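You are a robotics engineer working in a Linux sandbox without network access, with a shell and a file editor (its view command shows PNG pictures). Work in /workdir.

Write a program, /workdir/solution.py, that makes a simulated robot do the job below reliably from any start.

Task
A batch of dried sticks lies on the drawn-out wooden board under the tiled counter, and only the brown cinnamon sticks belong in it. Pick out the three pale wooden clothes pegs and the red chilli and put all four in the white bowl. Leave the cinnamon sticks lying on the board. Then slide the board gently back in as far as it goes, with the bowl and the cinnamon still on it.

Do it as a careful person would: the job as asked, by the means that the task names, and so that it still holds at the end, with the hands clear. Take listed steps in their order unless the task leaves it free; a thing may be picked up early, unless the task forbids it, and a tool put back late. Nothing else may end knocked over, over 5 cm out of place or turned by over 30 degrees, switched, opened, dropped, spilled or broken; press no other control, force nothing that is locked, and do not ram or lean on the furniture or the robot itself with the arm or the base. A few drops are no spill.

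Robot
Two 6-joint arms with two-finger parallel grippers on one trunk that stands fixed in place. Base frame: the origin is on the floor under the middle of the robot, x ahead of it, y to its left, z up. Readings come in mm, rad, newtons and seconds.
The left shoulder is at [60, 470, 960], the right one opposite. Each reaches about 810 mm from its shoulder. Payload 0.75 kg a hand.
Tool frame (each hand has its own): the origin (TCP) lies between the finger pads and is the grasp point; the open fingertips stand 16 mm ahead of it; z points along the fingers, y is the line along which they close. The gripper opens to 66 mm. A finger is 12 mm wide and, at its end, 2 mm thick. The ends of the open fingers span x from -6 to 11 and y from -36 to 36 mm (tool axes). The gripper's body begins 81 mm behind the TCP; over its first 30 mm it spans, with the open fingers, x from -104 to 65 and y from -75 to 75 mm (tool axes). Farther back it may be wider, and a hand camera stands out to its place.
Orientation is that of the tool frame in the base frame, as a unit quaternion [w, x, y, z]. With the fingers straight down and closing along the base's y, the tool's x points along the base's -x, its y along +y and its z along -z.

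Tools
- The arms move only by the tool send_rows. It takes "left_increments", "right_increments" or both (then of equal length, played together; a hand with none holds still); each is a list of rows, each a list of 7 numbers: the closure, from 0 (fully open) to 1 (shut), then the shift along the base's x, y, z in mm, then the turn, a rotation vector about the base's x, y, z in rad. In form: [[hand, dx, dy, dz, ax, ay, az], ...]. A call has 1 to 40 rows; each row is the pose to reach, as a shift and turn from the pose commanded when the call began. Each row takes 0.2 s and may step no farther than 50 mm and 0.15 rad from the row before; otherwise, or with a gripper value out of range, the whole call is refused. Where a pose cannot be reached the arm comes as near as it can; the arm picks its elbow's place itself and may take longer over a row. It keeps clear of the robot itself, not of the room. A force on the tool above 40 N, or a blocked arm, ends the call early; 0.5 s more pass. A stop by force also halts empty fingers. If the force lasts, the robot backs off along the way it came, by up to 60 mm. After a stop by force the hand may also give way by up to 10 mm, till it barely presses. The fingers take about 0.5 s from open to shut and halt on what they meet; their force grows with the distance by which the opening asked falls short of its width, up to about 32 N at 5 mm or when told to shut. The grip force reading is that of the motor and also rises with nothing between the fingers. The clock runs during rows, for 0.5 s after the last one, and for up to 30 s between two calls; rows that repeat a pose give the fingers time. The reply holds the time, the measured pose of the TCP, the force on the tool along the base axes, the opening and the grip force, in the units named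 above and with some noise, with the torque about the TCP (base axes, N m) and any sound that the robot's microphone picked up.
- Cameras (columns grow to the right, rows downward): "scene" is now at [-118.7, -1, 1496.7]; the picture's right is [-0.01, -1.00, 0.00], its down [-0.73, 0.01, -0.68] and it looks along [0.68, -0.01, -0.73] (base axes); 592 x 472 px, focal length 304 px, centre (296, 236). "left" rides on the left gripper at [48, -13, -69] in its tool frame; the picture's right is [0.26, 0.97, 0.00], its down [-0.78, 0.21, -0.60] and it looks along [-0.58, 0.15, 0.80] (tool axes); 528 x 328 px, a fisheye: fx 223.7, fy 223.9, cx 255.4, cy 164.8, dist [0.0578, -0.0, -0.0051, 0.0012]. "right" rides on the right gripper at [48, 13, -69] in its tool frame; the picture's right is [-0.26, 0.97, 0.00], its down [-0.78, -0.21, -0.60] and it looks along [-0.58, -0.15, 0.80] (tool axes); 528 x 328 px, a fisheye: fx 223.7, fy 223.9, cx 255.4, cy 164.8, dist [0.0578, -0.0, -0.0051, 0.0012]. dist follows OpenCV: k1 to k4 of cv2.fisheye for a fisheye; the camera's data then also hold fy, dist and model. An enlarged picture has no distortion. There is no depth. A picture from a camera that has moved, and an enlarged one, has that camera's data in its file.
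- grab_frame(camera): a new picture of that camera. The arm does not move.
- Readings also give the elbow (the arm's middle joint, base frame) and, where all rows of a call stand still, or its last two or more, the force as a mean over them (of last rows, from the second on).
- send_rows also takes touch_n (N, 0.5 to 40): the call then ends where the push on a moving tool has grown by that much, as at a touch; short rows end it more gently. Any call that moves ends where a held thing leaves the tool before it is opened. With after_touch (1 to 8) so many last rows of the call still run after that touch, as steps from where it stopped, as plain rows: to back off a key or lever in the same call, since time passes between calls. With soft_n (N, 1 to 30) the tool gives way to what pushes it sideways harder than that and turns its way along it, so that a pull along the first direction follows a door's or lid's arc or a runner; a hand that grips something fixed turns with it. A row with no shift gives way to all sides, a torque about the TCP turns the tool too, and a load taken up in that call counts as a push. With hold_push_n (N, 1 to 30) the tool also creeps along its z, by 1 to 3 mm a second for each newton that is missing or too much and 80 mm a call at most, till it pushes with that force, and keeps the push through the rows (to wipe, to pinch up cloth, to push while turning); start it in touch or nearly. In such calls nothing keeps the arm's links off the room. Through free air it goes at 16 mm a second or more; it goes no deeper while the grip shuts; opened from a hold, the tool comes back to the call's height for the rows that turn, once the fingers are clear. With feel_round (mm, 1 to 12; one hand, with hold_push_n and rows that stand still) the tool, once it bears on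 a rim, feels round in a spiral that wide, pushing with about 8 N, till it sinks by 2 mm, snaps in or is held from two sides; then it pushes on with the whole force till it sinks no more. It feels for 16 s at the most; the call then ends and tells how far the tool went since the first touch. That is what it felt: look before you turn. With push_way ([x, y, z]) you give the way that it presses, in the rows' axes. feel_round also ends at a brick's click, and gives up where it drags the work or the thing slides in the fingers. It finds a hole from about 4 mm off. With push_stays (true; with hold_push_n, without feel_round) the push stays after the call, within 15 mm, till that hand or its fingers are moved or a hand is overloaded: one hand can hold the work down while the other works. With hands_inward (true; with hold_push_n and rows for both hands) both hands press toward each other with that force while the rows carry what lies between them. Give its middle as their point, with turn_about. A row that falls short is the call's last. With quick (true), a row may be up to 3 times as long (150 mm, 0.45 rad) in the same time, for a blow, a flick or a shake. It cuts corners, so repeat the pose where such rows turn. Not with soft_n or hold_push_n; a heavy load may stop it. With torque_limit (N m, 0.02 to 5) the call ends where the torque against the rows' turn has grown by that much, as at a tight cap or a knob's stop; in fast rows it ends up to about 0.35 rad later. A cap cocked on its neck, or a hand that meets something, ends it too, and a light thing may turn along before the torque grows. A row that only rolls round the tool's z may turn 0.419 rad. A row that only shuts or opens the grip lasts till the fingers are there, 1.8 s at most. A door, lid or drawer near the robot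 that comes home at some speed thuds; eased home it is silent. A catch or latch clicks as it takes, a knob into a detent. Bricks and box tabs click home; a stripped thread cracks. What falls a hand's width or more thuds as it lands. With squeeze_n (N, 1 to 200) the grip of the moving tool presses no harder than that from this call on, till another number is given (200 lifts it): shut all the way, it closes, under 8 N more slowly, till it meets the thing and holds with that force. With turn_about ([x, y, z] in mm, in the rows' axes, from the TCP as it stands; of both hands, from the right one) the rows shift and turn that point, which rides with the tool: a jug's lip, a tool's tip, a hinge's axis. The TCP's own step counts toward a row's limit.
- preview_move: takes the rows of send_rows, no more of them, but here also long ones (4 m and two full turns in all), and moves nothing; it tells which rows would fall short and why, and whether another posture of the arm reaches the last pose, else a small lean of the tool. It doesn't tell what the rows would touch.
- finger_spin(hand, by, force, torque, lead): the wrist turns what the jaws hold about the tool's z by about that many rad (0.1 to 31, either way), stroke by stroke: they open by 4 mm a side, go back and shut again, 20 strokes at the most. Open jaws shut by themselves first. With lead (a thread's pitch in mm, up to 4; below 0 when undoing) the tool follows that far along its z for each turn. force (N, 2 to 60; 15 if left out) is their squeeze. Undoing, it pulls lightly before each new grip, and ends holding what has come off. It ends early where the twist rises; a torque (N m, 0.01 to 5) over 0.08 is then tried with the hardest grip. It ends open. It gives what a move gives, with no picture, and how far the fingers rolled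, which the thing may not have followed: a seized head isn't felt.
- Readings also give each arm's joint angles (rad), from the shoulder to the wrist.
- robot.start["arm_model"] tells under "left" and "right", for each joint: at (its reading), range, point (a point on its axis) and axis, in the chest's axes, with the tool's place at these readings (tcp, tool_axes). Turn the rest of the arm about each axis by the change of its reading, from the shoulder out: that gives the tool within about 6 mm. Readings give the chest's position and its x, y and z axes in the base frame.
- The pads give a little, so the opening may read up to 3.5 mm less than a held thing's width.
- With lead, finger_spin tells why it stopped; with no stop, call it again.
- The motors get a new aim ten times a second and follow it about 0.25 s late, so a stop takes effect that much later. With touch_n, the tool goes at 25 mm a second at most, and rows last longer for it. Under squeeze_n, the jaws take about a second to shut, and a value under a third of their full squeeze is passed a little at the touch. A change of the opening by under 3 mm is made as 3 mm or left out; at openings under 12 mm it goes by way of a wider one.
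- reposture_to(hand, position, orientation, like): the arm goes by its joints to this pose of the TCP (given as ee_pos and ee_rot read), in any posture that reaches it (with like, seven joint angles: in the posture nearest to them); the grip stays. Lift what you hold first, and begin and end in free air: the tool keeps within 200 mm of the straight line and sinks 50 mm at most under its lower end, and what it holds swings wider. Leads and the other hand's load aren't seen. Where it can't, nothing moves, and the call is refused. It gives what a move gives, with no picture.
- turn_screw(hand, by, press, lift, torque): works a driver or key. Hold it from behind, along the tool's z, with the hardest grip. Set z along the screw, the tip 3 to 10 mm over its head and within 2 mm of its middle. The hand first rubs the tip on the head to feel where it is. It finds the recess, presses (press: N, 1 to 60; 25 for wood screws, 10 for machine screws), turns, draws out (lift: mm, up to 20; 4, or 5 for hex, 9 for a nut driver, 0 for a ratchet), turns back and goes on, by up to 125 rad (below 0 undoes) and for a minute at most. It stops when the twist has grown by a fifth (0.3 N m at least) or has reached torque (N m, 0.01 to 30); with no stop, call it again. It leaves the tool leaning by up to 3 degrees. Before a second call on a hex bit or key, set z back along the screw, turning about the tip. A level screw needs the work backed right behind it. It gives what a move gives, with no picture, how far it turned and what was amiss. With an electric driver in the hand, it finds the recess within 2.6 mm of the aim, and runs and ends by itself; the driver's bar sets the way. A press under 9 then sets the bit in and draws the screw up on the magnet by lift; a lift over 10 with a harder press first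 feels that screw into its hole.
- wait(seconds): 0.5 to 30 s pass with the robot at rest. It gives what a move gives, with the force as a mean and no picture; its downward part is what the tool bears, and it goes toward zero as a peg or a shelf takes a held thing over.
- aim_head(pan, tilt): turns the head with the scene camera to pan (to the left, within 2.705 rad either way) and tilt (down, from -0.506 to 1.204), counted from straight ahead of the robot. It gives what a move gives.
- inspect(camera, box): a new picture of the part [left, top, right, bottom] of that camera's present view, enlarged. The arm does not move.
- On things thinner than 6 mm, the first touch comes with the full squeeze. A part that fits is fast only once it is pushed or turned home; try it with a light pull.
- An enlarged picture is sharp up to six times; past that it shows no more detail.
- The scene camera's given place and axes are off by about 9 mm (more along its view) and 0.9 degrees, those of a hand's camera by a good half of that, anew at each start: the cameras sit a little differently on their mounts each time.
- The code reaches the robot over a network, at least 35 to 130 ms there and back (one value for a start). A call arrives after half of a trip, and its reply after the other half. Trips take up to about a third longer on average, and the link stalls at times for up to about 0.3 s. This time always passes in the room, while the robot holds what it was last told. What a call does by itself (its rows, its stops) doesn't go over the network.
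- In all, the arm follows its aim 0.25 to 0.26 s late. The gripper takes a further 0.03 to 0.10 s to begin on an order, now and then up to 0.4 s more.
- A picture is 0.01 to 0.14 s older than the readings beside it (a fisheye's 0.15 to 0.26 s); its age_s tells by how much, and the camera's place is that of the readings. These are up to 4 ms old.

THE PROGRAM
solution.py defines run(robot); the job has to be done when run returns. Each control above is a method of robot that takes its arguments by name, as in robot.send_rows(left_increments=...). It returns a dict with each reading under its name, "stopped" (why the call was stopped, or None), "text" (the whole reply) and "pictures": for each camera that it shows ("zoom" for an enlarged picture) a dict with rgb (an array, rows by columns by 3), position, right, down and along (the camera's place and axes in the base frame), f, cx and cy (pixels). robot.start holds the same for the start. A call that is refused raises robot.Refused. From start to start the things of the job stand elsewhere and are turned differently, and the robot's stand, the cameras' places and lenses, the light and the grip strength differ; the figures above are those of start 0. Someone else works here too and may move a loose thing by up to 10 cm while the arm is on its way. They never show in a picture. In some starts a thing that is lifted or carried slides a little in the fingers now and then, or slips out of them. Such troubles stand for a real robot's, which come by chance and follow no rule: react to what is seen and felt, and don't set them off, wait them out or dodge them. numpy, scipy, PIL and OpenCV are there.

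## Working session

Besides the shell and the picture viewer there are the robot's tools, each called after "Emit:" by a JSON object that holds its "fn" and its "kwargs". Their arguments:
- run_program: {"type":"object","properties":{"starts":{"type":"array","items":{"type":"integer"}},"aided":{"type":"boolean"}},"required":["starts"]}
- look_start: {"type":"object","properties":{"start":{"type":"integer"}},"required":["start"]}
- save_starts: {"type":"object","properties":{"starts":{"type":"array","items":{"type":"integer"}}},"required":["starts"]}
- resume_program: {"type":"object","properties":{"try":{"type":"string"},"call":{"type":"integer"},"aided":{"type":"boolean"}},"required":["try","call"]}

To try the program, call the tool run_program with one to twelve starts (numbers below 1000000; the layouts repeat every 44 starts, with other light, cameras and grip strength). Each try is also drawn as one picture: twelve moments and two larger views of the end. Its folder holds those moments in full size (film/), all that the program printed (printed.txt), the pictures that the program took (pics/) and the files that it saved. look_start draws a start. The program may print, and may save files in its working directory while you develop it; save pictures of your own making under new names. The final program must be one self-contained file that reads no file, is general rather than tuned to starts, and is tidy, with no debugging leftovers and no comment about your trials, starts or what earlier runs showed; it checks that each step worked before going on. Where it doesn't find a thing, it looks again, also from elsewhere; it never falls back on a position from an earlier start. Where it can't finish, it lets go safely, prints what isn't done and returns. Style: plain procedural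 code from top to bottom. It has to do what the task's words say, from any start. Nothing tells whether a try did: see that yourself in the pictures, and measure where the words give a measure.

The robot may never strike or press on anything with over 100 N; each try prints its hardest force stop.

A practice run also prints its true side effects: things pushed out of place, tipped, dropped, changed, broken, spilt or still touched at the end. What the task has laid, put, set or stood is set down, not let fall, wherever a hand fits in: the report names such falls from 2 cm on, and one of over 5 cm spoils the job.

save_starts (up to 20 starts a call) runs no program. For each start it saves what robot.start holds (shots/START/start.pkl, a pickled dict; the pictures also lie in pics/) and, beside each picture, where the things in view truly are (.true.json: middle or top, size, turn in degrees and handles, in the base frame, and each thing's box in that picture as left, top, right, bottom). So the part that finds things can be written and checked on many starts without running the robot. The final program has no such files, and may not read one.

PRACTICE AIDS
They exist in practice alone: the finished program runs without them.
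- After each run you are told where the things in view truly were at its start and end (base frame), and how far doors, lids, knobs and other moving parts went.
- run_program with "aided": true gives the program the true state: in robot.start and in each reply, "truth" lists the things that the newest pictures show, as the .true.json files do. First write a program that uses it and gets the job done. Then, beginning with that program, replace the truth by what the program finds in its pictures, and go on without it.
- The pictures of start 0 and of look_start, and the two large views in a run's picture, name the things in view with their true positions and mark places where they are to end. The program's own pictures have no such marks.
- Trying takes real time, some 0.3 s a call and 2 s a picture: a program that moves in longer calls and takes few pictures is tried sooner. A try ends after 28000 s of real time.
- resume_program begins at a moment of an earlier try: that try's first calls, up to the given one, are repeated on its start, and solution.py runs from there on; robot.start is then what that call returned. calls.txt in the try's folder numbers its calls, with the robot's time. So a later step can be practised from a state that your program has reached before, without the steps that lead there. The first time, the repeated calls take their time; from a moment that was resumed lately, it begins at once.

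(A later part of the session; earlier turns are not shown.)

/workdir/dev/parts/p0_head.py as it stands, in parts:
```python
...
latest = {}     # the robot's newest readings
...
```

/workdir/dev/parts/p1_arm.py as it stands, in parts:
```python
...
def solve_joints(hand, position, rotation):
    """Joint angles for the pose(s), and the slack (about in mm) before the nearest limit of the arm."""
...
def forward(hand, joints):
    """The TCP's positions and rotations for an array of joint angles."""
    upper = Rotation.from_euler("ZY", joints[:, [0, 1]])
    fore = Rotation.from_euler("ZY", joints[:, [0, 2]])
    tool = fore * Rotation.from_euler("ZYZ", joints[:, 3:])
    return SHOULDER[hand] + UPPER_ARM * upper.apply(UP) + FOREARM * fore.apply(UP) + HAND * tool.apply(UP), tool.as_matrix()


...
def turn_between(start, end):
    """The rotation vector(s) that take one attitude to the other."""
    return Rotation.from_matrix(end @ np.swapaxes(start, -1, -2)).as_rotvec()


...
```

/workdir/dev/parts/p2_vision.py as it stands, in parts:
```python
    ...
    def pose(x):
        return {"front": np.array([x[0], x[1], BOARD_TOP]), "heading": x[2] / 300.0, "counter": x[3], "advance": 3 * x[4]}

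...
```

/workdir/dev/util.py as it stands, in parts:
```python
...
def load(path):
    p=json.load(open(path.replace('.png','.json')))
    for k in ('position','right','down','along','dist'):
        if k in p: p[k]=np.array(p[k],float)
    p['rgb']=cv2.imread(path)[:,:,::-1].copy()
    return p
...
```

```bash
cd /workdir; ls runs | tail -20; ls runs/014*; sed -n 1,140p runs/014*/log.txt | cut -c1-230
```

```text
006_start0
007_start0
008_start0
009_start24
010_start24
011_start1
012_start14
012_start20
012_start22
012_start23
012_start29
012_start3
012_start33
012_start38
012_start41
012_start43
012_start7
012_start9
013_start24
014_start15
calls.txt
film
film.png
log.txt
pics
printed.txt
rec.pkl
solution.py
   #1 t2 l n7 d[-91.1 197.3  38.9] a[-0.5 -0.5 -0. ] -> [ 251.6  439.5 1116. ] F[11.6 -3.6  7.3] op66.1 g0.0  
   #2 t5 r n11 d[ -87.2 -330.5   63.2] a[ 0.6 -0.3 -0.1] -> [ 253.2 -440.1 1118.8] F[10.8  2.5  7.6] op66.1 g0.0  
   #3 aim_head {'pan': 0.05, 'tilt': 0.78}
   #4 grab_frame {'camera': 'scene'}
   #5 inspect {'camera': 'scene', 'box': [160, 171, 376, 320]}
< find_board {front=[418.8 -96.6 800. ] heading=0.79 counter=458.65 advance=14.28 fit=0.97 in_bowl=[]}
   #6 inspect {'camera': 'scene', 'box': [160, 171, 376, 320]}
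< measure_slide 0.00
< find_bowl [[550.   33.3 861. ], 0.92]
< find_things [{kind=peg at=[ 604.3 -107.9  806. ] yaw=0.31 fit=0.84}, {kind=peg at=[537.1 240.9 806. ] yaw=-0.78 fit=0.81}, {kind=peg at=[407.4 157.1 806. ] yaw=0.74 fit=0.79}, {kind=chilli at=[494.9 177.7 806. ] yaw=0.47 fit=0.5
< survey {front=[418.8 -96.6 800. ] heading=0.79 counter=458.65 slid=0.00 in_bowl=[] offset=[0. 0. 0.] bowl=[550.   33.3 861. ] things=[{kind=peg at=[ 604.3 -107.9  806. ] yaw=0.31 fit=0.84}, {kind=peg at=[537.1 240.9 806. ] yaw=-
> pick [{kind=chilli at=[494.9 177.7 806. ] yaw=0.47 fit=0.50}, {hand=left position=[490.  175.2 816.7] rotation=(27, 20, 0) opening=46.00 offset=0.00 cost=0.00}]
   #7 t12 l n16 d[ 214.7 -276.9 -194. ] a[  5.3 -19.7  26.9] -> [460.  167.1 915.5] F[-11.8  12.6   0.1] op46.1 g0.2  
   #8 grab_frame {'camera': 'left'}
< find_again {kind=chilli at=[490.  180.6 806. ] yaw=0.50 fit=0.55}
> settle [left, [475.6 172.7 876.7], (29, 20, 0)]
   #9 t14 l n4 d[ 15.6   5.6 -38.8] a[-0.9  0.   1.5] -> [475.8 169.1 878.6] F[-8.6  7.4  3.5] op46.1 g0.1  
< settle True
   #10 grab_frame {'camera': 'left'}
< find_again {kind=chilli at=[493.2 183.4 806. ] yaw=0.50 fit=0.57}
> settle [left, [488.4 180.8 846.7], (29, 20, 0)]
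   #11 t16 l n4 d[ 12.6  11.7 -31.9] a[-0.1  0.   0.4] -> [488.5 179.1 848.5] F[ 1.8 -3.3  5.7] op46.1 g0.1  
< settle True
   #12 grab_frame {'camera': 'left'}
< find_again {kind=chilli at=[494.3 185.2 806. ] yaw=0.51 fit=0.59}
> settle [left, [489.5 182.5 832.7], (29, 20, 0)]
   #13 t17 l n3 d[  1.    3.4 -15.8] a[0.6 0.5 0.5] -> [491.2 183.9 832.1] F[-5.5  3.3  3.5] op46.1 g0.1  
< settle True
> lower [left, [489.5 182.5 806.7], (29, 20, 0)]
   #14 t19 l n4 d[ -1.7  -1.4 -12. ] a[ 0.   0.2 -0.1] -> [490.8 183.7 821.3] F[ 3.2 -1.9  6.2] op46.1 g0.0  
   #15 t20 l n3 d[-1.3 -1.2 -7.3] a[ 0.  -0.  -0.4] -> [489.7 182.5 816.8] F[ 1.9 -2.1  9. ] op45.8 g0.0  
   #16 t21 l n2 d[-0.2  0.  -5. ] a[-0.   0.3 -0.1] -> [489.9 182.4 816.6] F[-11.2   9.1  12.7] op45.5 g0.1  
   #17 t22 l n2 d[-0.4  0.1 -4.9] a[-0.1  0.3  0.2] -> [490.7 182.1 816.5] F[-12.5   9.5  19.4] op44.7 g0.0  
   #18 t22 l n1 d[0.  0.  9.7] a[0. 0. 0.] -> [490.3 182.4 816.8] F[-12.4  11.1   6.5] op45.8 g0.1  
< lower 10.05
   #19 t27 l n7 d[0. 0. 0.] a[0. 0. 0.] -> [490.2 178.5 816.1] F[-1.3  0.6  6.3] op11.3 g9.4  
< shut 11.30
   #20 t29 l n9 d[-17.4  11.8 104.9] a[0. 0. 0.] -> [468.7 195.4 893.5] F[ 2.7 -1.8 -9.3] op11.3 g8.9  
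< pick {kind=chilli middle=[-1.5  0.  12. ] axis=[-0.9  0.   0.3]}
> put_in_bowl [left, {kind=chilli middle=[-1.5  0.  12. ] axis=[-0.9  0.   0.3]}]
   #21 t33 l n14 d[  55.6 -132.7   43.7] a[ -3.9  -6.7 -70.4] -> [525.6  62.4 955.6] F[-18.4  16.   -2.9] op11.3 g9.8  
   #22 grab_frame {'camera': 'left'}
< find_bowl [[555.5  35.  861. ], 0.51]
> settle [left, [547.9  41.6 887.2], (-41, 25, 0)]
   #23 t35 l n6 d[ 22.3 -20.8 -68.4] a[ 1.9 -1.9  0.6] -> [547.5  43.8 886.2] F[-19.4  17.9   0.2] op11.3 g10.3  
< settle True
   #24 grab_frame {'camera': 'left'}
< find_bowl [[557.   38.4 861. ], 0.31]
> settle [left, [558.2  37.4 857.2], (-41, 25, 0)]
   #25 t36 l n4 d[ 10.7  -6.4 -29. ] a[ 0.4 -0.2  0.4] -> [557.4  37.1 857. ] F[-22.2  19.4   1.3] op11.3 g9.5  
< settle True
> lower [left, [558.2  37.4 832.2], (-41, 25, 0)]
   #26 t38 l n4 d[  0.8   0.3 -12. ] a[-0.  -0.2 -0.1] -> [559.8  35.5 850.1] F[-0.5  0.6  5. ] op11.3 g9.2  
   #27 t39 l n3 d[-1.6  1.9 -8.9] a[ 0.4  0.6 -0.2] -> [559.   36.5 842.5] F[ 3.  -2.6  4.3] op11.3 g9.5  
   #28 t40 l n2 d[-0.8  0.9 -5.1] a[-0.   0.4 -0.1] -> [556.6  36.4 836.2] F[-0.4 -0.3  4.9] op11.3 g9.2  
   #29 t40 l n2 d[ 1.6  1.  -4. ] a[ 0.  -0.2  0.3] -> [557.9  37.6 831.5] F[ 3.1 -2.   4.4] op11.3 g9.4  
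< lower -0.74
   #30 t42 l n3 d[0. 0. 0.] a[0. 0. 0.] -> [558.1  38.1 830.9] F[-2.8  3.   4.5] op24.1 g0.1  
   #31 t44 l n8 d[-13.5  11.7  89.6] a[0. 0. 0.] -> [544.   51.2 889.8] F[ 17.5 -14.5  -3.7] op24.1 g0.0  
< put_in_bowl True
   #32 t45 l n4 d[-4.7  4.1 31. ] a[0. 0. 0.] -> [539.4  55.3 916.5] F[ 0.1 -1.5 -7.8] op24.1 g0.1  
   #33 t49 l n16 d[-289.4  384.7  193.5] a[ 7.8 20.7 40.5] -> [ 257.4  438.  1147.2] F[10.7 -2.8  8. ] op24.1 g0.0  
   #34 inspect {'camera': 'scene', 'box': [160, 171, 376, 320]}
< measure_slide 0.00
< find_bowl [[549.9  33.4 861. ], 0.90]
< find_things [{kind=peg at=[ 604.3 -107.9  806. ] yaw=0.31 fit=0.84}, {kind=peg at=[537.  240.9 806. ] yaw=-0.79 fit=0.80}, {kind=peg at=[407.4 157.  806. ] yaw=0.73 fit=0.78}, {kind=cinnamon at=[747.1  29.6 806. ] yaw=-0.78 fit=
< survey {front=[418.2 -89.1 800. ] heading=0.79 counter=458.65 slid=0.00 in_bowl=[chilli] offset=[-0.6  7.5  0. ] bowl=[549.3  40.8 861. ] things=[{kind=peg at=[ 603.7 -100.4  806. ] yaw=0.31 fit=0.84}, {kind=peg at=[536.4 248.3 
> pick [{kind=peg at=[536.4 248.3 806. ] yaw=-0.79 fit=0.80}, {hand=left position=[532.5 252.2 816.7] rotation=(-45, 20, 0) opening=46.00 offset=0.00 cost=0.00}]
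   #35 t54 l n14 d[ 255.8 -166.5 -225.5] a[ -7.  -16.1 -44.4] -> [505.4 273.6 920.9] F[-8.6  4.3  2.7] op46.1 g0.0  
   #36 grab_frame {'camera': 'left'}
< find_again {kind=peg at=[554.2 240.1 806. ] yaw=-0.73 fit=0.85}
> settle [left, [542.  251.1 876.7], (-42, 20, 0)]
   #37 t56 l n6 d[ 36.6 -22.5 -44.2] a[ 0.5 -0.3  2.5] -> [541.4 252.9 875.7] F[-14.9   7.    2.5] op46.1 g0.0  
< settle True
   #38 grab_frame {'camera': 'left'}
< find_again {kind=peg at=[567.1 229.  806. ] yaw=-0.73 fit=0.60}
> settle [left, [563.  232.7 846.7], (-42, 20, 0)]
   #39 t58 l n4 d[ 21.6 -20.2 -29. ] a[ 0.1 -0.1  0.4] -> [562.6 233.2 846.1] F[-15.6   8.    2.6] op46.1 g0.1  
< settle True
   #40 grab_frame {'camera': 'left'}
< find_again {kind=peg at=[554.  241.8 806. ] yaw=-0.73 fit=0.42}
> settle [left, [549.9 245.4 832.7], (-42, 20, 0)]
   #41 t59 l n3 d[-12.7  12.2 -13.4] a[-0.2 -0.2 -0.1] -> [549.4 241.7 821.1] F[14.3 -6.8 -1.5] op46.1 g0.0  
   #42 t60 l n2 d[ 0.5  3.7 11.6] a[-0.5 -0.9  0.1] -> [550.2 246.4 825.3] F[18.1 -7.9 -6.8] op46.1 g0.0  
   #43 t61 l n2 d[-0.3 -1.   7.4] a[-0.2 -0.3 -0.3] -> [549.  245.9 831.2] F[ 9.8 -4.2 -7.7] op46.1 g0.1  
< settle True
> lower [left, [549.9 245.4 806.7], (-42, 20, 0)]
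   #44 t63 l n4 d[  0.9  -0.5 -12. ] a[-0.1 -0.4  0.2] -> [552.  245.6 829.4] F[13.5 -5.1 -1.3] op46.1 g0.0  
   #45 t64 l n1 d[ 0.   0.  10.2] a[0. 0. 0.] -> [548.4 246.4 828.6] F[ 6.8 -2.  -9.3] op46.1 g0.0  
< lower 21.85
   #46 t67 l n7 d[0. 0. 0.] a[0. 0. 0.] -> [549.  246.3 832.2] F[ 4.3 -1.3  0.8] op0.0 g10.4 stopped in row 7 (left hand): the held thing left the tool; the commanded pose is now the measured one stopped in row 7 (left hand): the 
< shut 0.00
   #47 t68 l n3 d[0. 0. 0.] a[0. 0. 0.] -> [548.9 246.8 832. ] F[ 4.  -0.9 -0.4] op45.5 g0.1  
< pick None
   #48 t70 l n8 d[-16.2   7.4  89. ] a[0. 0. 0.] -> [531.2 253.3 904.2] F[ 0.3 -0.7 -9.4] op45.5 g0.0  
   #49 t73 l n12 d[-281.2  186.7  205.8] a[ 7.3 17.5 41.5] -> [ 260.5  435.9 1135. ] F[10.7 -3.7  7.5] op45.5 g0.0  
   #50 inspect {'camera': 'scene', 'box': [160, 171, 376, 320]}
< measure_slide 0.00
< find_bowl [[549.9  33.4 861. ], 0.91]
< find_things [{kind=peg at=[ 603.  -108.3  806. ] yaw=0.31 fit=0.82}, {kind=peg at=[544.7 248.8 806. ] yaw=-0.77 fit=0.80}, {kind=peg at=[407.4 157.1 806. ] yaw=0.74 fit=0.78}, {kind=cinnamon at=[747.1  29.9 806. ] yaw=-0.78 fit=
< survey {front=[418.2 -89.1 800. ] heading=0.79 counter=458.65 slid=0.00 in_bowl=[chilli] offset=[-0.6  7.5  0. ] bowl=[549.2  40.8 861. ] things=[{kind=peg at=[ 602.4 -100.8  806. ] yaw=0.31 fit=0.82}, {kind=peg at=[544.1 256.2 
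> pick [{kind=peg at=[544.1 256.2 806. ] yaw=-0.77 fit=0.80}, {hand=left position=[540.2 260.1 816.7] rotation=(-44, 20, 0) opening=46.00 offset=0.00 cost=0.00}]
   #51 t79 l n14 d[ 260.2 -156.8 -213.3] a[ -7.8 -16.3 -43.4] -> [511.  284.1 919.5] F[-11.8   4.7   1.4] op45.5 g0.1  
   #52 grab_frame {'camera': 'left'}
< find_again {kind=peg at=[561.2 248.4 806. ] yaw=-0.73 fit=0.86}
> settle [left, [549.1 259.3 876.7], (-42, 20, 0)]
   #53 t81 l n6 d[ 38.1 -24.8 -42.8] a[ 0.3 -0.5  1.2] -> [551.6 259.7 876.7] F[-17.4   7.    1.1] op45.5 g0.1  
< settle True
   #54 grab_frame {'camera': 'left'}
< find_again {kind=peg at=[571.3 240.4 806. ] yaw=-0.71 fit=0.68}
> settle [left, [567.1 243.9 846.7], (-41, 20, 0)]
   #55 t82 l n4 d[ 15.5 -15.8 -30. ] a[-0.1 -0.1  1.6] -> [564.7 246.3 847.1] F[-14.7   7.4   2.6] op45.5 g0.1  
< settle True
   #56 grab_frame {'camera': 'left'}
< find_again {kind=peg at=[561.2 251.4 806. ] yaw=-0.73 fit=0.47}
> settle [left, [557.2 255.  832.7], (-42, 20, 0)]
   #57 t84 l n3 d[ -7.5   8.7 -14.4] a[-0.1  0.2 -1. ] -> [561.5 249.9 836.9] F[ 3.4 -1.5  6.6] op45.5 g0.1  
   #58 t85 l n2 d[-4.3  5.1 -4.2] a[ 0.4  0.3 -0.1] -> [556.9 255.7 828.2] F[ 6.5 -3.3  2.5] op45.5 g0.0  
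   #59 t86 l n2 d[ 0.3 -0.7  4.5] a[-0.1  0.  -0. ] -> [553.8 256.4 826.3] F[-3.7  1.2 -0.9] op45.5 g0.1  
   #60 t87 l n2 d[ 3.4 -1.4  6.4] a[-0.2 -0.8  0.2] -> [554.6 255.8 827.6] F[-8.7  2.7 -3.6] op45.5 g0.0  
   #61 t88 l n2 d[ 2.6 -0.8  5.1] a[-0.2 -0.8  0.2] -> [557.5 255.8 830.3] F[ 0.7  1.  -3.3] op45.5 g0.1  
< settle True
> lower [left, [557.2 255.  806.7], (-42, 20, 0)]
   #62 t89 l n3 d[ -0.3  -0.8 -11.8] a[-0.2 -0.2 -0.4] -> [561.4 253.9 830.5] F[ 7.2 -2.9  1.9] op45.5 g0.1  
   #63 t90 l n1 d[ 0.  0. 12.] a[0. 0. 0.] -> [557.5 254.7 829.2] F[ 2.4 -0.5 -5.9] op45.5 g0.1  
< lower 22.45
   #64 t92 l n7 d[0. 0. 0.] a[0. 0. 0.] -> [556.2 254.  829.7] F[-2.9  1.9 -0.2] op11.0 g17.7  
< shut 11.00
   #65 t95 l n8 d[-16.8   7.3  91.4] a[0. 0. 0.] -> [541.5 259.3 912.5] F[ 0.2  0.  -9.2] op11.0 g17.1  
< pick {kind=peg middle=[-1.5  0.  12. ] axis=[-0.9  0.   0.3]}
> put_in_bowl [left, {kind=peg middle=[-1.5  0.  12. ] axis=[-0.9  0.   0.3]}]
   #66 t97 l n8 d[  -6.5 -196.4   36.7] a[-3.4 -4.4  1.8] -> [537.5  63.3 972.4] F[-20.5  18.5  -6.8] op11.0 g16.5  
   #67 grab_frame {'camera': 'left'}
< find_bowl [[557.4  31.8 861. ], 0.53]
> settle [left, [543.9  43.7 903.2], (-41, 25, 0)]
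   #68 t99 l n6 d[  6.4 -19.6 -69.2] a[ 0.6  2.1 -1. ] -> [545.4  46.5 900.4] F[-21.2  18.1  -1.7] op11.0 g17.3  
< settle True
   #69 grab_frame {'camera': 'left'}
< find_bowl [[555.9  38.2 861. ], 0.34]
> settle [left, [557.1  37.1 865.2], (-41, 25, 0)]
```

```bash
cd /workdir; grep -n "draw_bowl" runs/014*/log.txt | cut -c1-100; n=$(grep -n "> draw_bowl" runs/014*/log.txt | head -1 | cut -d: -f1); sed -n "$((n-8)),\$p" runs/014*/log.txt | cut -c1-250; nproc; free -g
```

```text
288:> draw_bowl [[464.4 -53.9 800. ]]
319:< draw_bowl None
327:> draw_bowl [[464.4 -53.9 800. ]]
350:< draw_bowl None
< find_bowl [[548.7  34.6 861. ], 0.86]
< find_things [{kind=cinnamon at=[748.   29.7 806. ] yaw=-0.78 fit=0.66}, {kind=cinnamon at=[714.2  -6.3 806. ] yaw=-0.78 fit=0.61}]
< survey {front=[425.8 -93.  800. ] heading=0.79 counter=458.65 slid=0.00 in_bowl=[chilli, peg, peg, peg] offset=[7.  3.5 0. ] bowl=[555.7  38.1 861. ] things=[{kind=cinnamon at=[755.   33.2 806. ] yaw=-0.78 fit=0.66}, {kind=cinnamon at=[721.1  -2.8 
   #148 inspect {'camera': 'scene', 'box': [160, 171, 376, 320]}
< measure_slide 0.00
< find_bowl [[548.7  34.5 861. ], 0.86]
< find_things [{kind=cinnamon at=[748.1  29.5 806. ] yaw=-0.77 fit=0.64}, {kind=cinnamon at=[716.5  -8.1 806. ] yaw=-0.78 fit=0.59}]
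< survey {front=[425.8 -93.  800. ] heading=0.79 counter=458.65 slid=0.00 in_bowl=[chilli, peg, peg, peg] offset=[7.  3.5 0. ] bowl=[555.7  38.1 861. ] things=[{kind=cinnamon at=[755.1  33.1 806. ] yaw=-0.77 fit=0.64}, {kind=cinnamon at=[723.4  -4.6 
> draw_bowl [[464.4 -53.9 800. ]]
   #149 t215 r n20 d[ 237.2  405.5 -210.3] a[ 22.5  -4.5 -39.2] -> [488.  -35.4 934.3] F[-15.2 -14.6  -1. ] op34.2 g0.0  
   #150 grab_frame {'camera': 'right'}
< find_bowl [[558.4  29.1 861. ], 0.42]
> settle [right, [510.2 -28.4 898. ], (-40, 0, 22)]
   #151 t217 r n4 d[ 22.2   7.  -36.3] a[ 1.4 -0.8  0.7] -> [508.2 -27.1 898. ] F[-20.5 -18.8  -1.8] op34.2 g0.0  
< settle True
   #152 grab_frame {'camera': 'right'}
< find_bowl [[555.3  32.2 861. ], 0.31]
> settle [right, [509.7 -22.2 880. ], (-40, 0, 22)]
   #153 t218 r n3 d[  1.5   4.9 -18. ] a[ 0.  -0.  -0.2] -> [512.8 -23.7 882.3] F[-8.5 -9.3  3.1] op34.2 g0.0  
   #154 t219 r n2 d[-3.1  1.5 -2.3] a[-0.2  0.3 -0. ] -> [511.5 -20.9 881.7] F[6.5 5.1 5.5] op34.2 g0.1  
   #155 t220 r n2 d[-1.8 -1.3 -1.7] a[-0.5  0.4 -0.2] -> [508.9 -22.1 877.9] F[7.2 6.  5.5] op34.2 g0.1  
< settle True
> lower [right, [509.7 -22.2 858. ], (-40, 0, 22)]
   #156 t221 r n3 d[ 0.8 -0.1 -9.9] a[-0.  -0.1  0.5] -> [509.1 -21.2 870.8] F[4.7 4.6 6.7] op34.2 g0.0  
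   #157 t222 r n3 d[ 0.6 -1.  -6.4] a[-0.1 -0.1  0. ] -> [509.3 -22.3 862.8] F[1.4 1.1 5.1] op34.2 g0.0  
   #158 t223 r n2 d[ 0.4  0.1 -4. ] a[ 0.3 -0.2  0. ] -> [509.8 -21.6 857. ] F[6.3 6.5 4.7] op34.2 g0.0  
< lower -1.00
   #159 t226 r n7 d[0. 0. 0.] a[0. 0. 0.] -> [509.2 -22.3 853.5] F[-6.7 -6.5  2.2] op5.8 g22.0  
< shut 5.80
   #160 t227 r n5 d[-15.2 -15.3   0. ] a[0. 0. 0.] -> [496.2 -35.4 849.8] F[19.7 20.2  2.3] op5.8 g22.8  
   #161 t229 r n5 d[-17.4 -17.5   3.7] a[-0.1  0.   0.1] -> [476.8 -54.3 850.6] F[17.8 19.6 -0.6] op5.8 g23.0  
   #162 t230 r n4 d[-13.2 -14.    2.9] a[ 0.2 -0.3  0.1] -> [463.6 -68.7 851.8] F[16.8 17.  -0.2] op5.8 g21.7  
   #163 t232 r n5 d[-15.2 -14.9   1.7] a[ 0.4 -0.2 -0.4] -> [447.7 -84.8 852.4] F[15.4 16.3 -2.7] op5.8 g22.1  
   #164 t233 r n4 d[-14.6 -14.1   1.1] a[ 0.4 -0.2 -0.1] -> [432.5 -99.7 852.8] F[14.  15.8 -4. ] op5.8 g21.9  
   #165 t235 r n4 d[-14.6 -14.5   0.7] a[0.1 0.  0.4] -> [ 417.9 -114.4  852.6] F[14.1 14.8 -4.9] op5.8 g22.2  
> settle [right, [ 417.9 -114.2  853.5], (-40, 0, 22)]
< settle True
   #166 t236 r n3 d[0. 0. 0.] a[0. 0. 0.] -> [ 417.8 -114.9  853.5] F[12.6 12.3 -5.9] op33.6 g0.2  
   #167 t238 r n6 d[-9.6 -9.5 67.4] a[0. 0. 0.] -> [ 406.9 -125.   916. ] F[ -0.9  -0.3 -10.2] op33.6 g0.0  
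< draw_bowl None
   #168 t239 r n2 d[-0.7 -0.7  4.9] a[0. 0. 0.] -> [ 406.  -126.1  921.2] F[ -0.2   0.7 -10.4] op33.6 g0.0  
   #169 t242 r n12 d[-156.  -313.9  188.8] a[-20.3   7.2  39. ] -> [ 260.5 -434.7 1131.7] F[10.8  3.   7.5] op33.6 g0.1  
   #170 inspect {'camera': 'scene', 'box': [160, 171, 376, 320]}
< measure_slide 0.00
< find_bowl [[466.3 -56.1 861. ], 0.81]
< find_things [{kind=cinnamon at=[747.9  29.5 806. ] yaw=-0.78 fit=0.69}, {kind=cinnamon at=[713.6  -6.  806. ] yaw=-0.78 fit=0.65}]
< survey {front=[425.8 -93.  800. ] heading=0.79 counter=458.65 slid=0.00 in_bowl=[chilli, peg, peg, peg] offset=[7.  3.5 0. ] bowl=[473.2 -52.5 861. ] things=[{kind=cinnamon at=[754.9  33.1 806. ] yaw=-0.78 fit=0.69}, {kind=cinnamon at=[720.6  -2.4 
> draw_bowl [[464.4 -53.9 800. ]]
   #171 t248 r n19 d[ 122.9  366.3 -193.7] a[-18.3 -22.1  98.7] -> [375.7 -75.  933.2] F[ -8.9 -14.7   0. ] op33.6 g0.0  
   #172 grab_frame {'camera': 'right'}
< find_bowl [[487.9 -50.9 861. ], 0.43]
> settle [right, [414. -64. 898.], (100, 0, -22)]
   #173 t249 r n5 d[ 38.3  11.  -35.2] a[ 0.7 -0.7 -0. ] -> [410.9 -64.  898.8] F[-12.1 -14.7   0.8] op33.6 g0.0  
< settle True
   #174 grab_frame {'camera': 'right'}
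< find_bowl [[484.7 -49.3 861. ], 0.41]
> settle [right, [414.8 -61.7 880. ], (100, 0, -22)]
   #175 t250 r n3 d[  3.9   2.3 -18.8] a[ 0.2 -0.4 -0.1] -> [417.1 -57.  885.3] F[1.1 2.5 5.8] op33.6 g0.1  
   #176 t251 r n2 d[-2.3 -4.7 -5.3] a[-0.9  0.6 -0.3] -> [416.8 -60.8 881.2] F[4.3 7.9 7.3] op33.6 g0.1  
< settle True
> lower [right, [414.8 -61.7 858. ], (100, 0, -22)]
   #177 t252 r n3 d[ -2.   -0.9 -11.6] a[-0.4  0.6  0.1] -> [415.1 -63.3 869.9] F[-1.7 -3.4  6.1] op33.6 g0.0  
   #178 t254 r n3 d[-0.3  1.6 -5.9] a[ 0.3 -0.2  0.1] -> [416.  -62.4 865.7] F[2.9 2.  7.4] op33.6 g0.1  
   #179 t255 r n2 d[-1.2  0.7 -4. ] a[-0.1  0.1  0.2] -> [414.  -61.9 861.8] F[3.5 4.  8.2] op33.6 g0.1  
   #180 t256 r n2 d[ 0.8  0.2 -4. ] a[0. 0. 0.] -> [414.  -61.3 857.2] F[-0.6  0.8  6.7] op33.6 g0.0  
< lower -0.80
   #181 t258 r n7 d[0. 0. 0.] a[0. 0. 0.] -> [414.5 -61.4 855.3] F[-2.1 -3.9  3.6] op0.3 g0.1  
< shut 0.30
   #182 t260 r n3 d[0. 0. 0.] a[0. 0. 0.] -> [414.1 -61.5 854.8] F[1.  2.2 4.7] op34.2 g0.1  
   #183 t261 r n6 d[ -8.7 -10.   66.1] a[0. 0. 0.] -> [404.4 -74.4 895.4] F[-1.4 -1.6 -9.6] op34.5 g0.1  
< draw_bowl None
   #184 t262 r n3 d[-3.4 -3.9 25.7] a[0. 0. 0.] -> [401.1 -77.4 921.6] F[ -0.2  -1.3 -10.8] op34.5 g0.0  
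   #185 t267 r n19 d[-151.1 -362.6  188.4] a[ 16.1  15.9 -99.3] -> [ 255.8 -435.3 1132.5] F[9.2 3.9 5.6] op34.5 g0.2  
   #186 inspect {'camera': 'scene', 'box': [160, 171, 376, 320]}
< measure_slide 0.00
< find_bowl [[439.4 -58.8 861. ], 0.77]
< find_things [{kind=cinnamon at=[747.1  29.9 806. ] yaw=-0.78 fit=0.66}, {kind=cinnamon at=[713.6  -6.2 806. ] yaw=-0.78 fit=0.64}]
< survey {front=[425.8 -93.  800. ] heading=0.79 counter=458.65 slid=0.00 in_bowl=[chilli, peg, peg, peg] offset=[7.  3.5 0. ] bowl=[446.3 -55.2 861. ] things=[{kind=cinnamon at=[754.1  33.5 806. ] yaw=-0.78 fit=0.66}, {kind=cinnamon at=[720.6  -2.7 
> push_board [339.31]
   #187 t274 l n21 d[ -20.5 -460.8 -220.2] a[  4.1 -31.7  14.9] -> [232.2 -19.6 926.4] F[-2.8 19.9  0.4] op0.0 g15.2  
> settle [left, [299.4  -8.1 797.7], (15, 35, 0)]
   #188 t276 l n11 d[  67.2   11.5 -128.7] a[-1.2 -0.  -0.3] -> [300.2 -11.  798.9] F[ 0.6 -3.1  5.7] op0.0 g15.4  
< settle True
   #189 t278 l n6 d[19.2 23.2 -1.2] a[0.9 0.6 0.1] -> [316.3  20.3 775.2] F[  5.5 -20.   -9.2] op0.0 g15.3  
   #190 t280 l n7 d[26.7 15.8 22.5] a[-2.4 -0.8 -0.3] -> [327.9  28.6 791.4] F[ -2.1 -25.2 -13.1] op0.0 g15.7  
   #191 t282 l n6 d[25.  17.5  6.3] a[-0.1 -1.4  1.5] -> [349.7  44.5 794.6] F[ -4.6 -21.3 -11.8] op0.0 g15.7  
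   #192 t284 l n6 d[21.9 20.5  3.1] a[ 0.1 -0.3 -0.1] -> [372.8  64.7 796.8] F[ -2.2 -21.5 -12.5] op0.0 g15.4  
   #193 t285 l n6 d[20.3 22.1  0.9] a[ 0.1 -0.3 -0.5] -> [394.3  85.8 798.9] F[  0.1 -21.1 -13. ] op0.0 g15.2  
   #194 t287 l n6 d[19.9 22.5 -1.2] a[ 0.1 -0.2 -0.1] -> [415.4 107.  799. ] F[  1.  -21.1 -14.1] op0.0 g15.0  
   #195 t289 l n6 d[19.8 22.6 -1.3] a[ 0.3 -0.1  0. ] -> [436.5 128.5 799.1] F[  1.3 -20.  -11.7] op0.0 g15.5  
   #196 t291 l n6 d[19.9 22.5 -1.4] a[0.1 0.5 0.3] -> [458.  149.6 799.7] F[  2.2 -19.3 -10.4] op0.0 g15.4  
   #197 t293 l n6 d[19.5 22.9 -2. ] a[ 0.4  0.2 -0.1] -> [478.4 170.6 799.8] F[  5.6 -19.4 -11.1] op0.0 g14.8  
   #198 t294 l n6 d[19.7 22.7 -2.1] a[0.5 0.2 0.3] -> [499.2 193.2 800.4] F[ -0.3 -11.3  -8.8] op0.0 g15.0  
   #199 t296 l n6 d[20.5 22.  -2.7] a[ 0.1 -0.   0.9] -> [517.4 215.5 801.8] F[-11.5  -2.9  -2.8] op0.0 g15.1  
   #200 inspect {'camera': 'scene', 'box': [160, 171, 376, 320]}
< measure_slide 266.00
   #201 t298 l n6 d[22.4 20.1 -4.1] a[ 0.   0.3 -0.5] -> [541.1 238.5 805. ] F[-22.4   5.1   4.9] op0.0 g15.7  
   #202 t300 l n6 d[ 7.8  6.3 -7.3] a[ 0.4  0.1 -1.1] -> [552.4 243.8 803.3] F[-23.4   7.7   8.9] op0.0 g15.6  
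   #203 t302 l n6 d[ 4.8  9.4 -5.6] a[0.2 0.6 0.3] -> [556.  246.  801.3] F[-24.1   2.8  10.2] op0.0 g16.2  
   #204 inspect {'camera': 'scene', 'box': [160, 171, 376, 320]}
< measure_slide 316.00
   #205 t303 l n6 d[ 4.  10.1 -3.6] a[0.4 0.6 0.9] -> [556.5 245.4 798.6] F[-26.8   0.   11. ] op0.0 g15.9  
   #206 t305 l n6 d[ 3.5 10.6 -0.9] a[ 0.6 -0.2  1.1] -> [556.8 245.6 798.2] F[-33.   -6.4  15.3] op0.0 g15.5  
   #207 t307 l n6 d[ 3.4 10.7 -0.5] a[ 0.7 -0.   0.4] -> [555.9 244.7 798.1] F[-6.1  3.8  0.2] op0.0 g0.1 stopped in row 4 (left hand): the force on the tool passed its limit at 40 N (the readings are from after the stop); the commanded pose is now t
   #208 t308 l n5 d[-42.1 -42.7   0. ] a[ 0.3 -0.2  1. ] -> [517.6 201.3 795.2] F[ 7.3 -5.6 -3.4] op0.0 g0.1  stops so far: 1, the hardest at 40 N
< push_board True
   #209 t311 l n10 d[-21.4  12.5 123.9] a[0. 0. 0.] -> [494.5 216.3 908.4] F[ 3.  -0.9 -9.6] op0.0 g0.0  stops so far: 1, the hardest at 40 N
   #210 t314 l n12 d[-244.5  223.7  201.6] a[ -5.7  34.1 -14.6] -> [ 259.8  437.2 1129.8] F[10.4 -3.6  6.8] op0.0 g0.0  stops so far: 1, the hardest at 40 N
   #211 inspect {'camera': 'scene', 'box': [160, 171, 376, 320]}
< measure_slide 317.00
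< find_bowl [[659.7 165.8 861. ], 0.66]
< find_things [{kind=peg at=[549.6 298.9 806. ] yaw=-1.34 fit=0.32}]
< survey {front=[648.4 132.7 800. ] heading=0.79 counter=141.65 slid=317.00 in_bowl=[chilli, peg, peg, peg] offset=[7.  3.5 0. ] bowl=[666.7 169.3 861. ] things=[{kind=peg at=[556.6 302.4 806. ] yaw=-1.34 fit=0.32}]}
2
               total        used        free      shared  buff/cache   available
Mem:               3           0           3           0           0           3
Swap:              0           0           0
```

```bash
cd /workdir; cat > dev/fr.py <<'EOF'
exec(open('/workdir/dev/env.py').read())
D=pickle.load(open(sorted(glob.glob('/workdir/runs/014*'))[0]+'/rec.pkl','rb'))
def jac(hand,q):
    p,R=forward(hand,q[None]); J=np.zeros((6,6))
    for j in range(6):
        d=np.zeros(6); d[j]=1e-5
        if j==1: d[2]=1e-5
        p2,R2=forward(hand,(q+d)[None]); J[:3,j]=(p2-p)[0]/1e-5/1000; J[3:,j]=turn_between(R,R2)[0]/1e-5
    return J
prev={}
np.set_printoptions(precision=2, suppress=True, linewidth=220)
for n,h,rows,r in D['calls']:
    latest.update(r); p,R=pose(h); q=solve_joints(h,p,R)[0]
    tau=jac(h,q).T@np.r_[r[h+'_wrist_force'],r[h+'_torque']]
    qq=q.copy(); qq[2]-=qq[1]
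    if h in prev:
        p0,R0,q0,t0=prev[h]
        qd=solve_joints(h,p0+np.array(rows[-1][1:4]),Rotation.from_rotvec(rows[-1][4:]).as_matrix()@R0)[0]; qd[2]-=qd[1]
        if n<70 or n>186: print(n,h[0],'des',np.degrees(qd-q0),'err',np.degrees(qq-qd),'tau',tau)
    prev[h]=(p,R,qq,tau)
EOF
python3 dev/fr.py
```

```text
7 l des [-35.91  58.59 -29.33  21.06 -34.54 -69.7 ] err [-0.36 -0.68  2.53  0.79 -1.01 -0.95] tau [ 1.62  1.09  5.2  -0.33  3.82 -0.02]
9 l des [ 1.97  4.04  0.87  0.2  -5.37 -1.51] err [-0.32  0.28 -0.86 -0.    0.56  0.3 ] tau [ 0.56 -0.52  2.73 -0.12  2.52  0.05]
11 l des [ 2.03  2.99  1.32  0.71 -4.59 -0.28] err [-0.09 -0.35  0.31  0.03 -0.63 -0.34] tau [-0.75 -2.99 -2.48  0.15 -0.46 -0.03]
13 l des [ 0.31  1.7   0.23  0.46 -1.03 -0.77] err [ 0.19  0.06  0.08  0.24 -0.31 -0.15] tau [-0.27 -1.3   0.8  -0.08  0.83  0.02]
14 l des [-0.19  1.18  0.38  0.21 -1.25 -0.65] err [ 0.19 -0.02 -0.23 -0.07  0.28 -0.04] tau [ 0.28 -3.28 -2.59  0.45 -0.31 -0.04]
15 l des [-0.19  0.64  0.41  0.3  -1.01 -0.34] err [-0.08 -0.34  0.11  0.29  0.09 -0.33] tau [-0.21 -4.7  -3.17  0.46 -0.3  -0.04]
16 l des [ 0.08  0.57 -0.05 -0.21 -0.36  0.19] err [-0.07 -0.55  0.05  0.22  0.27  0.13] tau [ 0.77 -4.27  1.55  0.19  2.88 -0.01]
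17 l des [ 0.07  0.56 -0.05 -0.22 -0.28 -0.14] err [-0.01 -0.46 -0.12  0.14  0.24  0.14] tau [ 0.56 -7.54  0.08  0.24  2.98 -0.02]
18 l des [ 0.   -0.97 -0.31 -0.36  1.17  0.63] err [-0.02  0.99  0.18  0.31 -0.82 -0.53] tau [ 1.07 -1.42  3.4  -0.08  2.72 -0.02]
19 l des [0. 0. 0. 0. 0. 0.] err [-0.19  0.34 -0.57 -0.49  0.01  0.38] tau [-0.15 -3.21 -1.46  0.08 -0.01 -0.05]
20 l des [ -0.31 -12.4   -0.08  -2.65  11.7    5.03] err [ 0.26  2.82  0.55 -0.41  0.19 -0.04] tau [-0.1   3.96  1.37 -0.35 -0.98 -0.01]
21 l des [ -0.04  10.07 -24.61 -20.05  -8.22  77.67] err [ 1.06  0.03 -3.57 -3.52  3.78  2.04] tau [-0.06  2.3   6.38  0.19  5.06  0.02]
23 l des [-1.08 10.62 -6.47  3.52 -4.38 -2.04] err [ 0.28 -0.56  1.29 -0.63 -0.81  0.48] tau [ 0.44  2.21  6.25  0.07  5.15 -0.02]
25 l des [ 0.03  5.39 -4.77  0.63 -0.54 -0.48] err [-0.05  0.05 -0.09 -0.07  0.23 -0.11] tau [ 0.06  2.43  6.48 -0.06  5.49 -0.05]
26 l des [ 0.05  0.66  1.09  0.07 -1.93  0.11] err [-0.09 -0.2  -0.39  0.23 -0.14 -0.34] tau [ 0.08 -2.79 -1.3  -0.09  0.14 -0.05]
27 l des [ 0.09  0.44  0.66 -0.23 -0.37  0.34] err [-0.12  0.03 -0.23  0.46 -0.09 -0.37] tau [-0.01 -3.19 -2.46  0.09 -0.96  0.04]
28 l des [ 0.12  0.22  0.48 -0.46 -0.41  0.37] err [-0.09  0.03  0.13 -0.28 -0.02  0.31] tau [-0.34 -2.91 -1.52  0.01 -0.09  0.06]
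29 l des [ 0.09  0.33  0.18  0.28 -0.65 -0.31] err [ 0.09  0.15 -0.22 -0.39  0.31  0.43] tau [ 0.36 -2.96 -2.14  0.03 -0.62 -0.04]
30 l des [0. 0. 0. 0. 0. 0.] err [ 0.03 -0.1   0.33  0.07 -0.33 -0.16] tau [ 0.27 -2.36 -0.61 -0.04  0.44 -0.04]
31 l des [ 0.   -9.85  1.53  0.03  8.32 -0.05] err [-0.03  3.02 -0.47  0.31  0.05 -0.06] tau [ 0.34  0.43 -3.98 -0.06 -4.27 -0.08]
32 l des [-0.   -2.85 -0.6  -0.    3.44  0.  ] err [ 0.04  0.69 -0.62 -0.11  0.51  0.02] tau [-0.67  4.5   2.3  -0.28 -0.02 -0.04]
33 l des [ 31.86 -77.73  62.48   0.09  36.92  -9.16] err [-0.95  1.44 -8.27  0.74  4.04 -0.38] tau [-0.24  0.07 -3.89 -0.1  -2.67  0.03]
35 l des [-10.42  48.23  -7.19 -11.51 -56.06  39.71] err [ 0.09 -1.31  2.24 -0.72 -0.83 -0.02] tau [ 0.11 -0.57  2.39  0.28  2.01  0.07]
37 l des [-1.62 10.55 -7.96  2.02 -3.36 -4.67] err [ 0.29 -0.05  0.29 -0.51 -0.03  1.  ] tau [ 0.1   0.48  4.85  0.23  3.35 -0.04]
39 l des [-1.37  7.29 -6.78  0.86 -0.87 -2.16] err [-0.03  0.06 -0.04  0.26  0.2  -0.34] tau [ 0.27  0.96  5.19  0.27  3.53 -0.01]
41 l des [ 0.83 -1.65  6.02 -1.43 -4.41  2.43] err [-0.48  1.79 -1.    0.43  0.2  -0.68] tau [-0.17 -0.92 -4.56 -0.18 -2.42  0.06]
42 l des [ 0.48 -1.79  1.   -0.43 -0.2   0.68] err [ 0.05  0.87 -0.06  0.15 -0.47 -0.24] tau [ 0.14  1.02 -4.67 -0.07 -3.29  0.06]
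43 l des [-0.05 -0.87  0.06 -0.15  0.47  0.24] err [ 0.06  0.19 -0.12 -0.14  0.42  0.26] tau [ 0.18  2.36 -1.61  0.04 -1.96  0.03]
44 l des [-0.06  1.19  0.59 -0.27 -2.24  0.27] err [ 0.03 -1.29  0.42  0.21 -0.43 -0.28] tau [ 0.47 -0.76 -4.15 -0.03 -2.2   0.02]
45 l des [ 0.   -1.02 -0.4   0.32  1.4  -0.41] err [ 0.04  0.96  0.45 -0.52 -0.32  0.56] tau [ 0.6   3.72  0.18  0.11 -1.12 -0.03]
46 l des [0. 0. 0. 0. 0. 0.] err [ 0.01 -0.37 -0.06  0.08  0.19 -0.2 ] tau [ 0.28 -0.62 -1.42 -0.05 -0.51 -0.02]
47 l des [0. 0. 0. 0. 0. 0.] err [-0.03  0.02 -0.04  0.37  0.12 -0.18] tau [ 0.42  0.03 -0.93 -0.04 -0.41 -0.05]
48 l des [  0.09 -10.6   -0.67   1.78  11.14  -2.46] err [-0.11  1.96 -0.15 -0.16  0.07  0.06] tau [-0.21  4.48  2.64  0.05  0.08 -0.02]
49 l des [ 13.15 -55.59  21.67   8.62  50.96 -33.19] err [-2.    1.73 -6.03  1.38  2.1  -0.96] tau [-0.47  0.08 -3.88 -0.4  -2.65  0.08]
51 l des [ -8.19  48.65 -10.53 -12.28 -53.64  40.75] err [ 0.25 -1.58  2.88 -0.38 -0.98 -0.56] tau [-0.1   0.18  3.77  0.15  2.66 -0.05]
53 l des [-1.7  10.73 -8.56  1.33 -3.06 -3.16] err [ 0.17  0.48 -0.85 -0.06  0.56  0.64] tau [-0.22  0.84  5.41  0.15  3.35 -0.01]
55 l des [-1.26  5.98 -4.26  0.79 -2.21 -3.07] err [ 0.09 -0.66  1.15  0.09 -0.63  0.26] tau [ 0.4   0.77  4.82  0.25  3.25 -0.02]
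57 l des [ 0.86 -0.23  3.53 -1.74 -2.79  3.34] err [-0.31  0.39 -1.5   0.01  0.61 -0.53] tau [-0.07 -3.71 -3.04 -0.14 -0.74  0.03]
58 l des [ 0.31 -0.39  1.5  -0.01 -0.61  0.53] err [ 0.    0.37  0.3   0.08 -0.66  0.03] tau [-0.33 -1.9  -2.88 -0.14 -1.09  0.05]
59 l des [-0.   -0.37 -0.3  -0.08  0.66 -0.03] err [ 0.05  0.41  0.49 -0.2  -0.04  0.34] tau [-0.19  0.65  1.27  0.18  0.43  0.09]
60 l des [-0.05 -0.41 -0.49  0.2   0.04 -0.34] err [ 0.02  0.44  0.14 -0.12  0.27  0.2 ] tau [-0.47  2.77  3.91  0.13  1.57  0.  ]
61 l des [-0.02 -0.44 -0.14  0.12 -0.27 -0.2 ] err [ 0.02  0.33 -0.15  0.3   0.02 -0.55] tau [ 0.63  1.95  1.16  0.11  0.33 -0.05]
62 l des [-0.02  1.11  0.64 -0.74 -1.92  1.13] err [-0.01 -1.1  -0.29  0.25 -0.02 -0.31] tau [ 0.03 -1.64 -2.87 -0.06 -1.17  0.04]
63 l des [ 0.   -1.17 -0.49  0.37  1.63 -0.49] err [-0.02  1.16  0.52 -0.31 -0.49  0.39] tau [ 0.32  2.56  0.75  0.12 -0.43 -0.01]
64 l des [0. 0. 0. 0. 0. 0.] err [-0.12 -0.01 -0.21  0.17  0.66 -0.2 ] tau [0.34 0.21 0.89 0.17 0.29 0.04]
65 l des [  0.1  -10.8   -0.59   1.81  11.24  -2.56] err [-0.03  1.32 -0.5  -0.36 -0.31  0.44] tau [ 0.09  4.45  2.73  0.17  0.13 -0.02]
66 l des [-19.76  15.55 -32.63   9.35   9.73 -26.13] err [-0.15 -1.54 -1.06  1.16  0.59 -0.48] tau [ 0.44  3.58  7.34 -0.    5.2   0.01]
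68 l des [-0.63  8.38 -2.72 -1.16 -3.65  0.48] err [ 0.09  0.25 -0.04  0.69  0.19 -0.68] tau [-0.14  2.83  6.75  0.01  5.28 -0.  ]
187 l des [-71.4   69.06 -38.82  33.55 -20.67 -92.21] err [-0.43 -0.98  2.07  0.27  0.46 -0.69] tau [ 2.26  0.81  4.84 -0.66  4.35  0.04]
188 l des [  7.48   9.92   7.51   4.02 -19.31  -5.37] err [-0.1  -0.08  0.06  0.66 -0.66 -0.8 ] tau [-0.2  -3.21 -2.18  0.63 -0.02 -0.04]
189 l des [ 2.85 -2.47  5.1   0.7  -2.84  0.96] err [-0.05  2.47  0.1  -0.15  0.17 -0.27] tau [-2.36  1.04 -4.57  0.32 -3.96 -0.11]
190 l des [ 3.47 -5.    5.03  1.82 -3.98  0.77] err [-1.48  0.54 -0.23 -1.48 -0.3   0.93] tau [-7.47  2.97 -4.34 -1.17 -5.13 -0.03]
191 l des [ 2.98 -1.47  2.1   2.19 -1.22 -0.62] err [-0.3   0.37 -0.19 -0.42 -0.04 -0.24] tau [-7.86  3.2  -2.95 -1.67 -4.34 -0.08]
192 l des [ 3.21 -1.93  3.35  1.77 -2.72  0.97] err [ 0.21  0.32 -0.59 -0.57  0.24  0.22] tau [-7.21  3.51 -2.96 -1.58 -4.3  -0.19]
193 l des [ 3.29 -1.81  3.6   2.11 -3.24  0.86] err [ 0.14  0.07 -0.54 -0.52  0.24  0.56] tau [-6.67  3.68 -2.98 -1.29 -4.3  -0.19]
194 l des [ 3.43 -1.23  2.89  1.96 -3.03  0.79] err [ 0.11 -0.04 -0.32 -0.3  -0.07  0.38] tau [-6.79  4.24 -2.69 -1.28 -4.31 -0.2 ]
195 l des [ 3.55 -0.83  2.07  1.61 -2.57  1.25] err [-0.05 -0.06  0.    0.67 -0.17 -0.39] tau [-6.78  3.37 -2.75 -1.01 -3.96 -0.11]
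196 l des [ 3.81 -0.53  1.2   0.45 -2.34  2.37] err [ 0.08 -0.08 -0.32 -0.14 -0.05  0.01] tau [-6.64  2.86 -2.84 -0.91 -3.76 -0.16]
197 l des [ 3.75 -0.23  0.95  0.99 -2.31  2.33] err [ 0.03 -0.25 -0.01 -0.02 -0.45  0.06] tau [-6.15  2.95 -3.26 -0.6  -3.86 -0.13]
198 l des [ 3.7   0.22  0.07  0.5  -1.7   2.62] err [ 0.24 -0.46  0.22 -0.19 -0.57  1.09] tau [-5.15  3.29 -0.24 -0.72 -2.34  0.09]
199 l des [ 3.66  0.72 -0.73  0.24 -1.5   2.19] err [-0.27 -0.7   0.5   0.16  0.51 -0.72] tau [-4.16  2.67  3.48 -1.43  0.04 -0.02]
201 l des [ 3.87  1.21 -1.51 -0.61 -2.24  4.26] err [ 0.31 -0.87 -0.1  -1.05  0.78  0.4 ] tau [-2.49  0.99  6.45 -1.69  2.63 -0.05]
202 l des [ 1.3   1.18 -0.53  0.67 -1.5   1.37] err [ 0.13 -0.39 -0.35  0.09 -0.1   0.39] tau [-1.29 -0.75  6.08 -1.21  3.21  0.04]
203 l des [ 1.31  0.72 -0.31 -0.54 -0.51  1.3 ] err [-0.68 -0.39  0.12  0.51 -0.41 -0.48] tau [-3.86 -1.79  4.91 -1.3   2.2   0.05]
205 l des [ 1.18  0.51 -0.37 -0.68  0.21  1.09] err [-0.96 -0.08 -0.24 -1.05 -0.24  0.84] tau [-6.27 -2.42  4.6  -1.51  1.31  0.12]
206 l des [ 0.95  0.08  0.24  1.05  0.24 -0.85] err [-1.    0.06 -0.36 -0.78 -0.05 -0.09] tau [-10.81  -4.55   3.79  -2.23   0.23  -0.06]
207 l des [ 1.04 -0.05  0.34  0.77  0.03  0.14] err [-1.18  0.04 -0.33 -0.92  0.08  0.61] tau [ 0.27  0.8   2.26 -0.31  0.74  0.05]
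208 l des [-7.76 -0.8   1.78  1.67  4.6  -8.85] err [ 0.23  0.83 -0.89  0.13 -0.12  0.06] tau [-0.8   0.02 -2.59  0.34 -1.82 -0.03]
209 l des [ -0.59 -16.98   2.09 -10.87  11.01  14.55] err [ 0.06  0.97  0.43  0.11 -0.05  0.  ] tau [ 0.14  4.27  1.92 -0.44 -0.63  0.03]
210 l des [ 32.34 -53.05  13.18 -39.31  52.33  70.27] err [ 1.06  1.89 -5.13 -1.47  1.97 -0.79] tau [-0.29  0.11 -3.66 -0.34 -2.54 -0.08]
```

```bash
cd /workdir; cat dev/tp.py | head -40; python3 - <<'EOF'
import json
d=json.load(open('/workdir/shots/0/pics/000_scene.true.json'))
print(json.dumps(d)[:3000])
EOF
ls shots/0 shots/0/pics start0 start0/pics
```

```text
import sys,time,pickle,json,glob; sys.path.insert(0,'/workdir/dev')
import util
exec(''.join(open(f'/workdir/dev/parts/{n}.py').read() for n in('p0_head','p1_arm','p2_vision','p3_plan')))
KIND={'dolly peg':'peg','dried chilli':'chilli','cinnamon stick':'cinnamon'}
def true_world(s):
    T=util.truth(s); things={}
    for f in glob.glob(f'/workdir/shots/{s}/pics/*.true.json'):
        for t in json.load(open(f))['things']:
            if t['name'] in KIND: things[tuple(t['centre'])]=dict(kind=KIND[t['name']],at=np.array(t['centre']),yaw=np.radians(t['yaw']))
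    return dict(front=np.array([*T['H'][:2],800.]),heading=np.pi/4,counter=462.,bowl=np.array([*T['bowl']['centre'][:2],861.]),things=list(things.values()),in_bowl=[])
def ang(R):
    a=Rotation.from_matrix(R).as_euler('ZXY',degrees=True); return round(a[0]),round((180-a[2]+180)%360-180),round(a[1])
if __name__=='__main__':
  for s in map(int,sys.argv[1:] or range(44)):
    w=true_world(s); t0=time.time(); o=[]
    w['in_bowl']=['chilli']
    rel={h:plan_release(h,w,hold_of('peg',attitude(0.,.45),0.)) for h in SHOULDER}
    o.append('rel '+' '.join(f"{h[0]}{r['cost']:.1f}" for h,r in rel.items()))
    for t in w['things']:
        if t['kind']=='cinnamon': continue
        g={h:plan_grasp(h,w,t) for h in SHOULDER}; b=min(g.values(),key=lambda p:p['cost'])
        a=ang(b['rotation'])
        o.append(f"{t['kind'][0]} {g['left']['cost']:.1f}/{g['right']['cost']:.1f} (s{(a[0]-np.degrees(t['yaw'])+90)%180-90:.0f} p{a[1]} r{a[2]} o{b['offset']:.0f} w{b['opening']:.0f})")
    goal=w['front']+58*board_axes(w)[0]
    o.append('rim '+' '.join(f"{plan_rim_grasp(h,w,goal)['cost']:.1f}" for h in SHOULDER))
    w['bowl']=goal; w['things']=[t for t in w['things'] if t['kind']=='cinnamon']
    p=plan_push('left',w,320); o.append(f"push {p['cost']:.1f} v{on_board(w,p['position'])[1]:.0f} {ang(p['rotation'])[:2]}")
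    print(s,len(w['things']),' | '.join(o),f'{time.time()-t0:.1f}s')
{"time_s": 0.0, "things": [{"name": "dried chilli", "centre": [490.0, 126.0, 806.0], "size": [68.0, 12.0, 13.0], "yaw": -116.0, "tilt": 0, "foot_top_z": [800.0, 813.0], "box": [246, 241, 267, 249]}, {"name": "soup bowl", "centre": [662.0, 153.0, 830.0], "size": [150.0, 143.0, 61.0], "yaw": -45.0, "tilt": 0, "foot_top_z": [800.0, 861.0], "box": [227, 182, 273, 216]}, {"name": "dolly peg", "centre": [488.0, 216.0, 805.0], "size": [90.0, 12.0, 11.0], "yaw": -34.0, "tilt": 0, "foot_top_z": [800.0, 811.0], "box": [214, 236, 236, 257]}, {"name": "dolly peg", "centre": [598.0, 301.0, 805.0], "size": [90.0, 12.0, 11.0], "yaw": -45.0, "tilt": 0, "foot_top_z": [800.0, 811.0], "box": [192, 213, 217, 229]}, {"name": "dolly peg", "centre": [684.0, -110.0, 805.0], "size": [90.0, 12.0, 11.0], "yaw": -10.0, "tilt": 0, "foot_top_z": [800.0, 811.0]}, {"name": "pull-out board", "centre": [728.0, 215.0, 786.0], "handles": [[458.0, -55.0, 786.0]], "moves": "slides", "axis": [-0.71, -0.71, 0.0], "now": 200.0, "shut_open": [0.0, 200.0], "box": [135, 151, 341, 289]}]}
shots/0:
pics
start.pkl

shots/0/pics:
000_left.json
000_left.png
000_left.true.json
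000_right.json
000_right.png
000_right.true.json
000_scene.json
000_scene.png
000_scene.true.json

start0:
pics

start0/pics:
000_left.json
000_left.png
000_right.json
000_right.png
000_scene.json
000_scene.png
```

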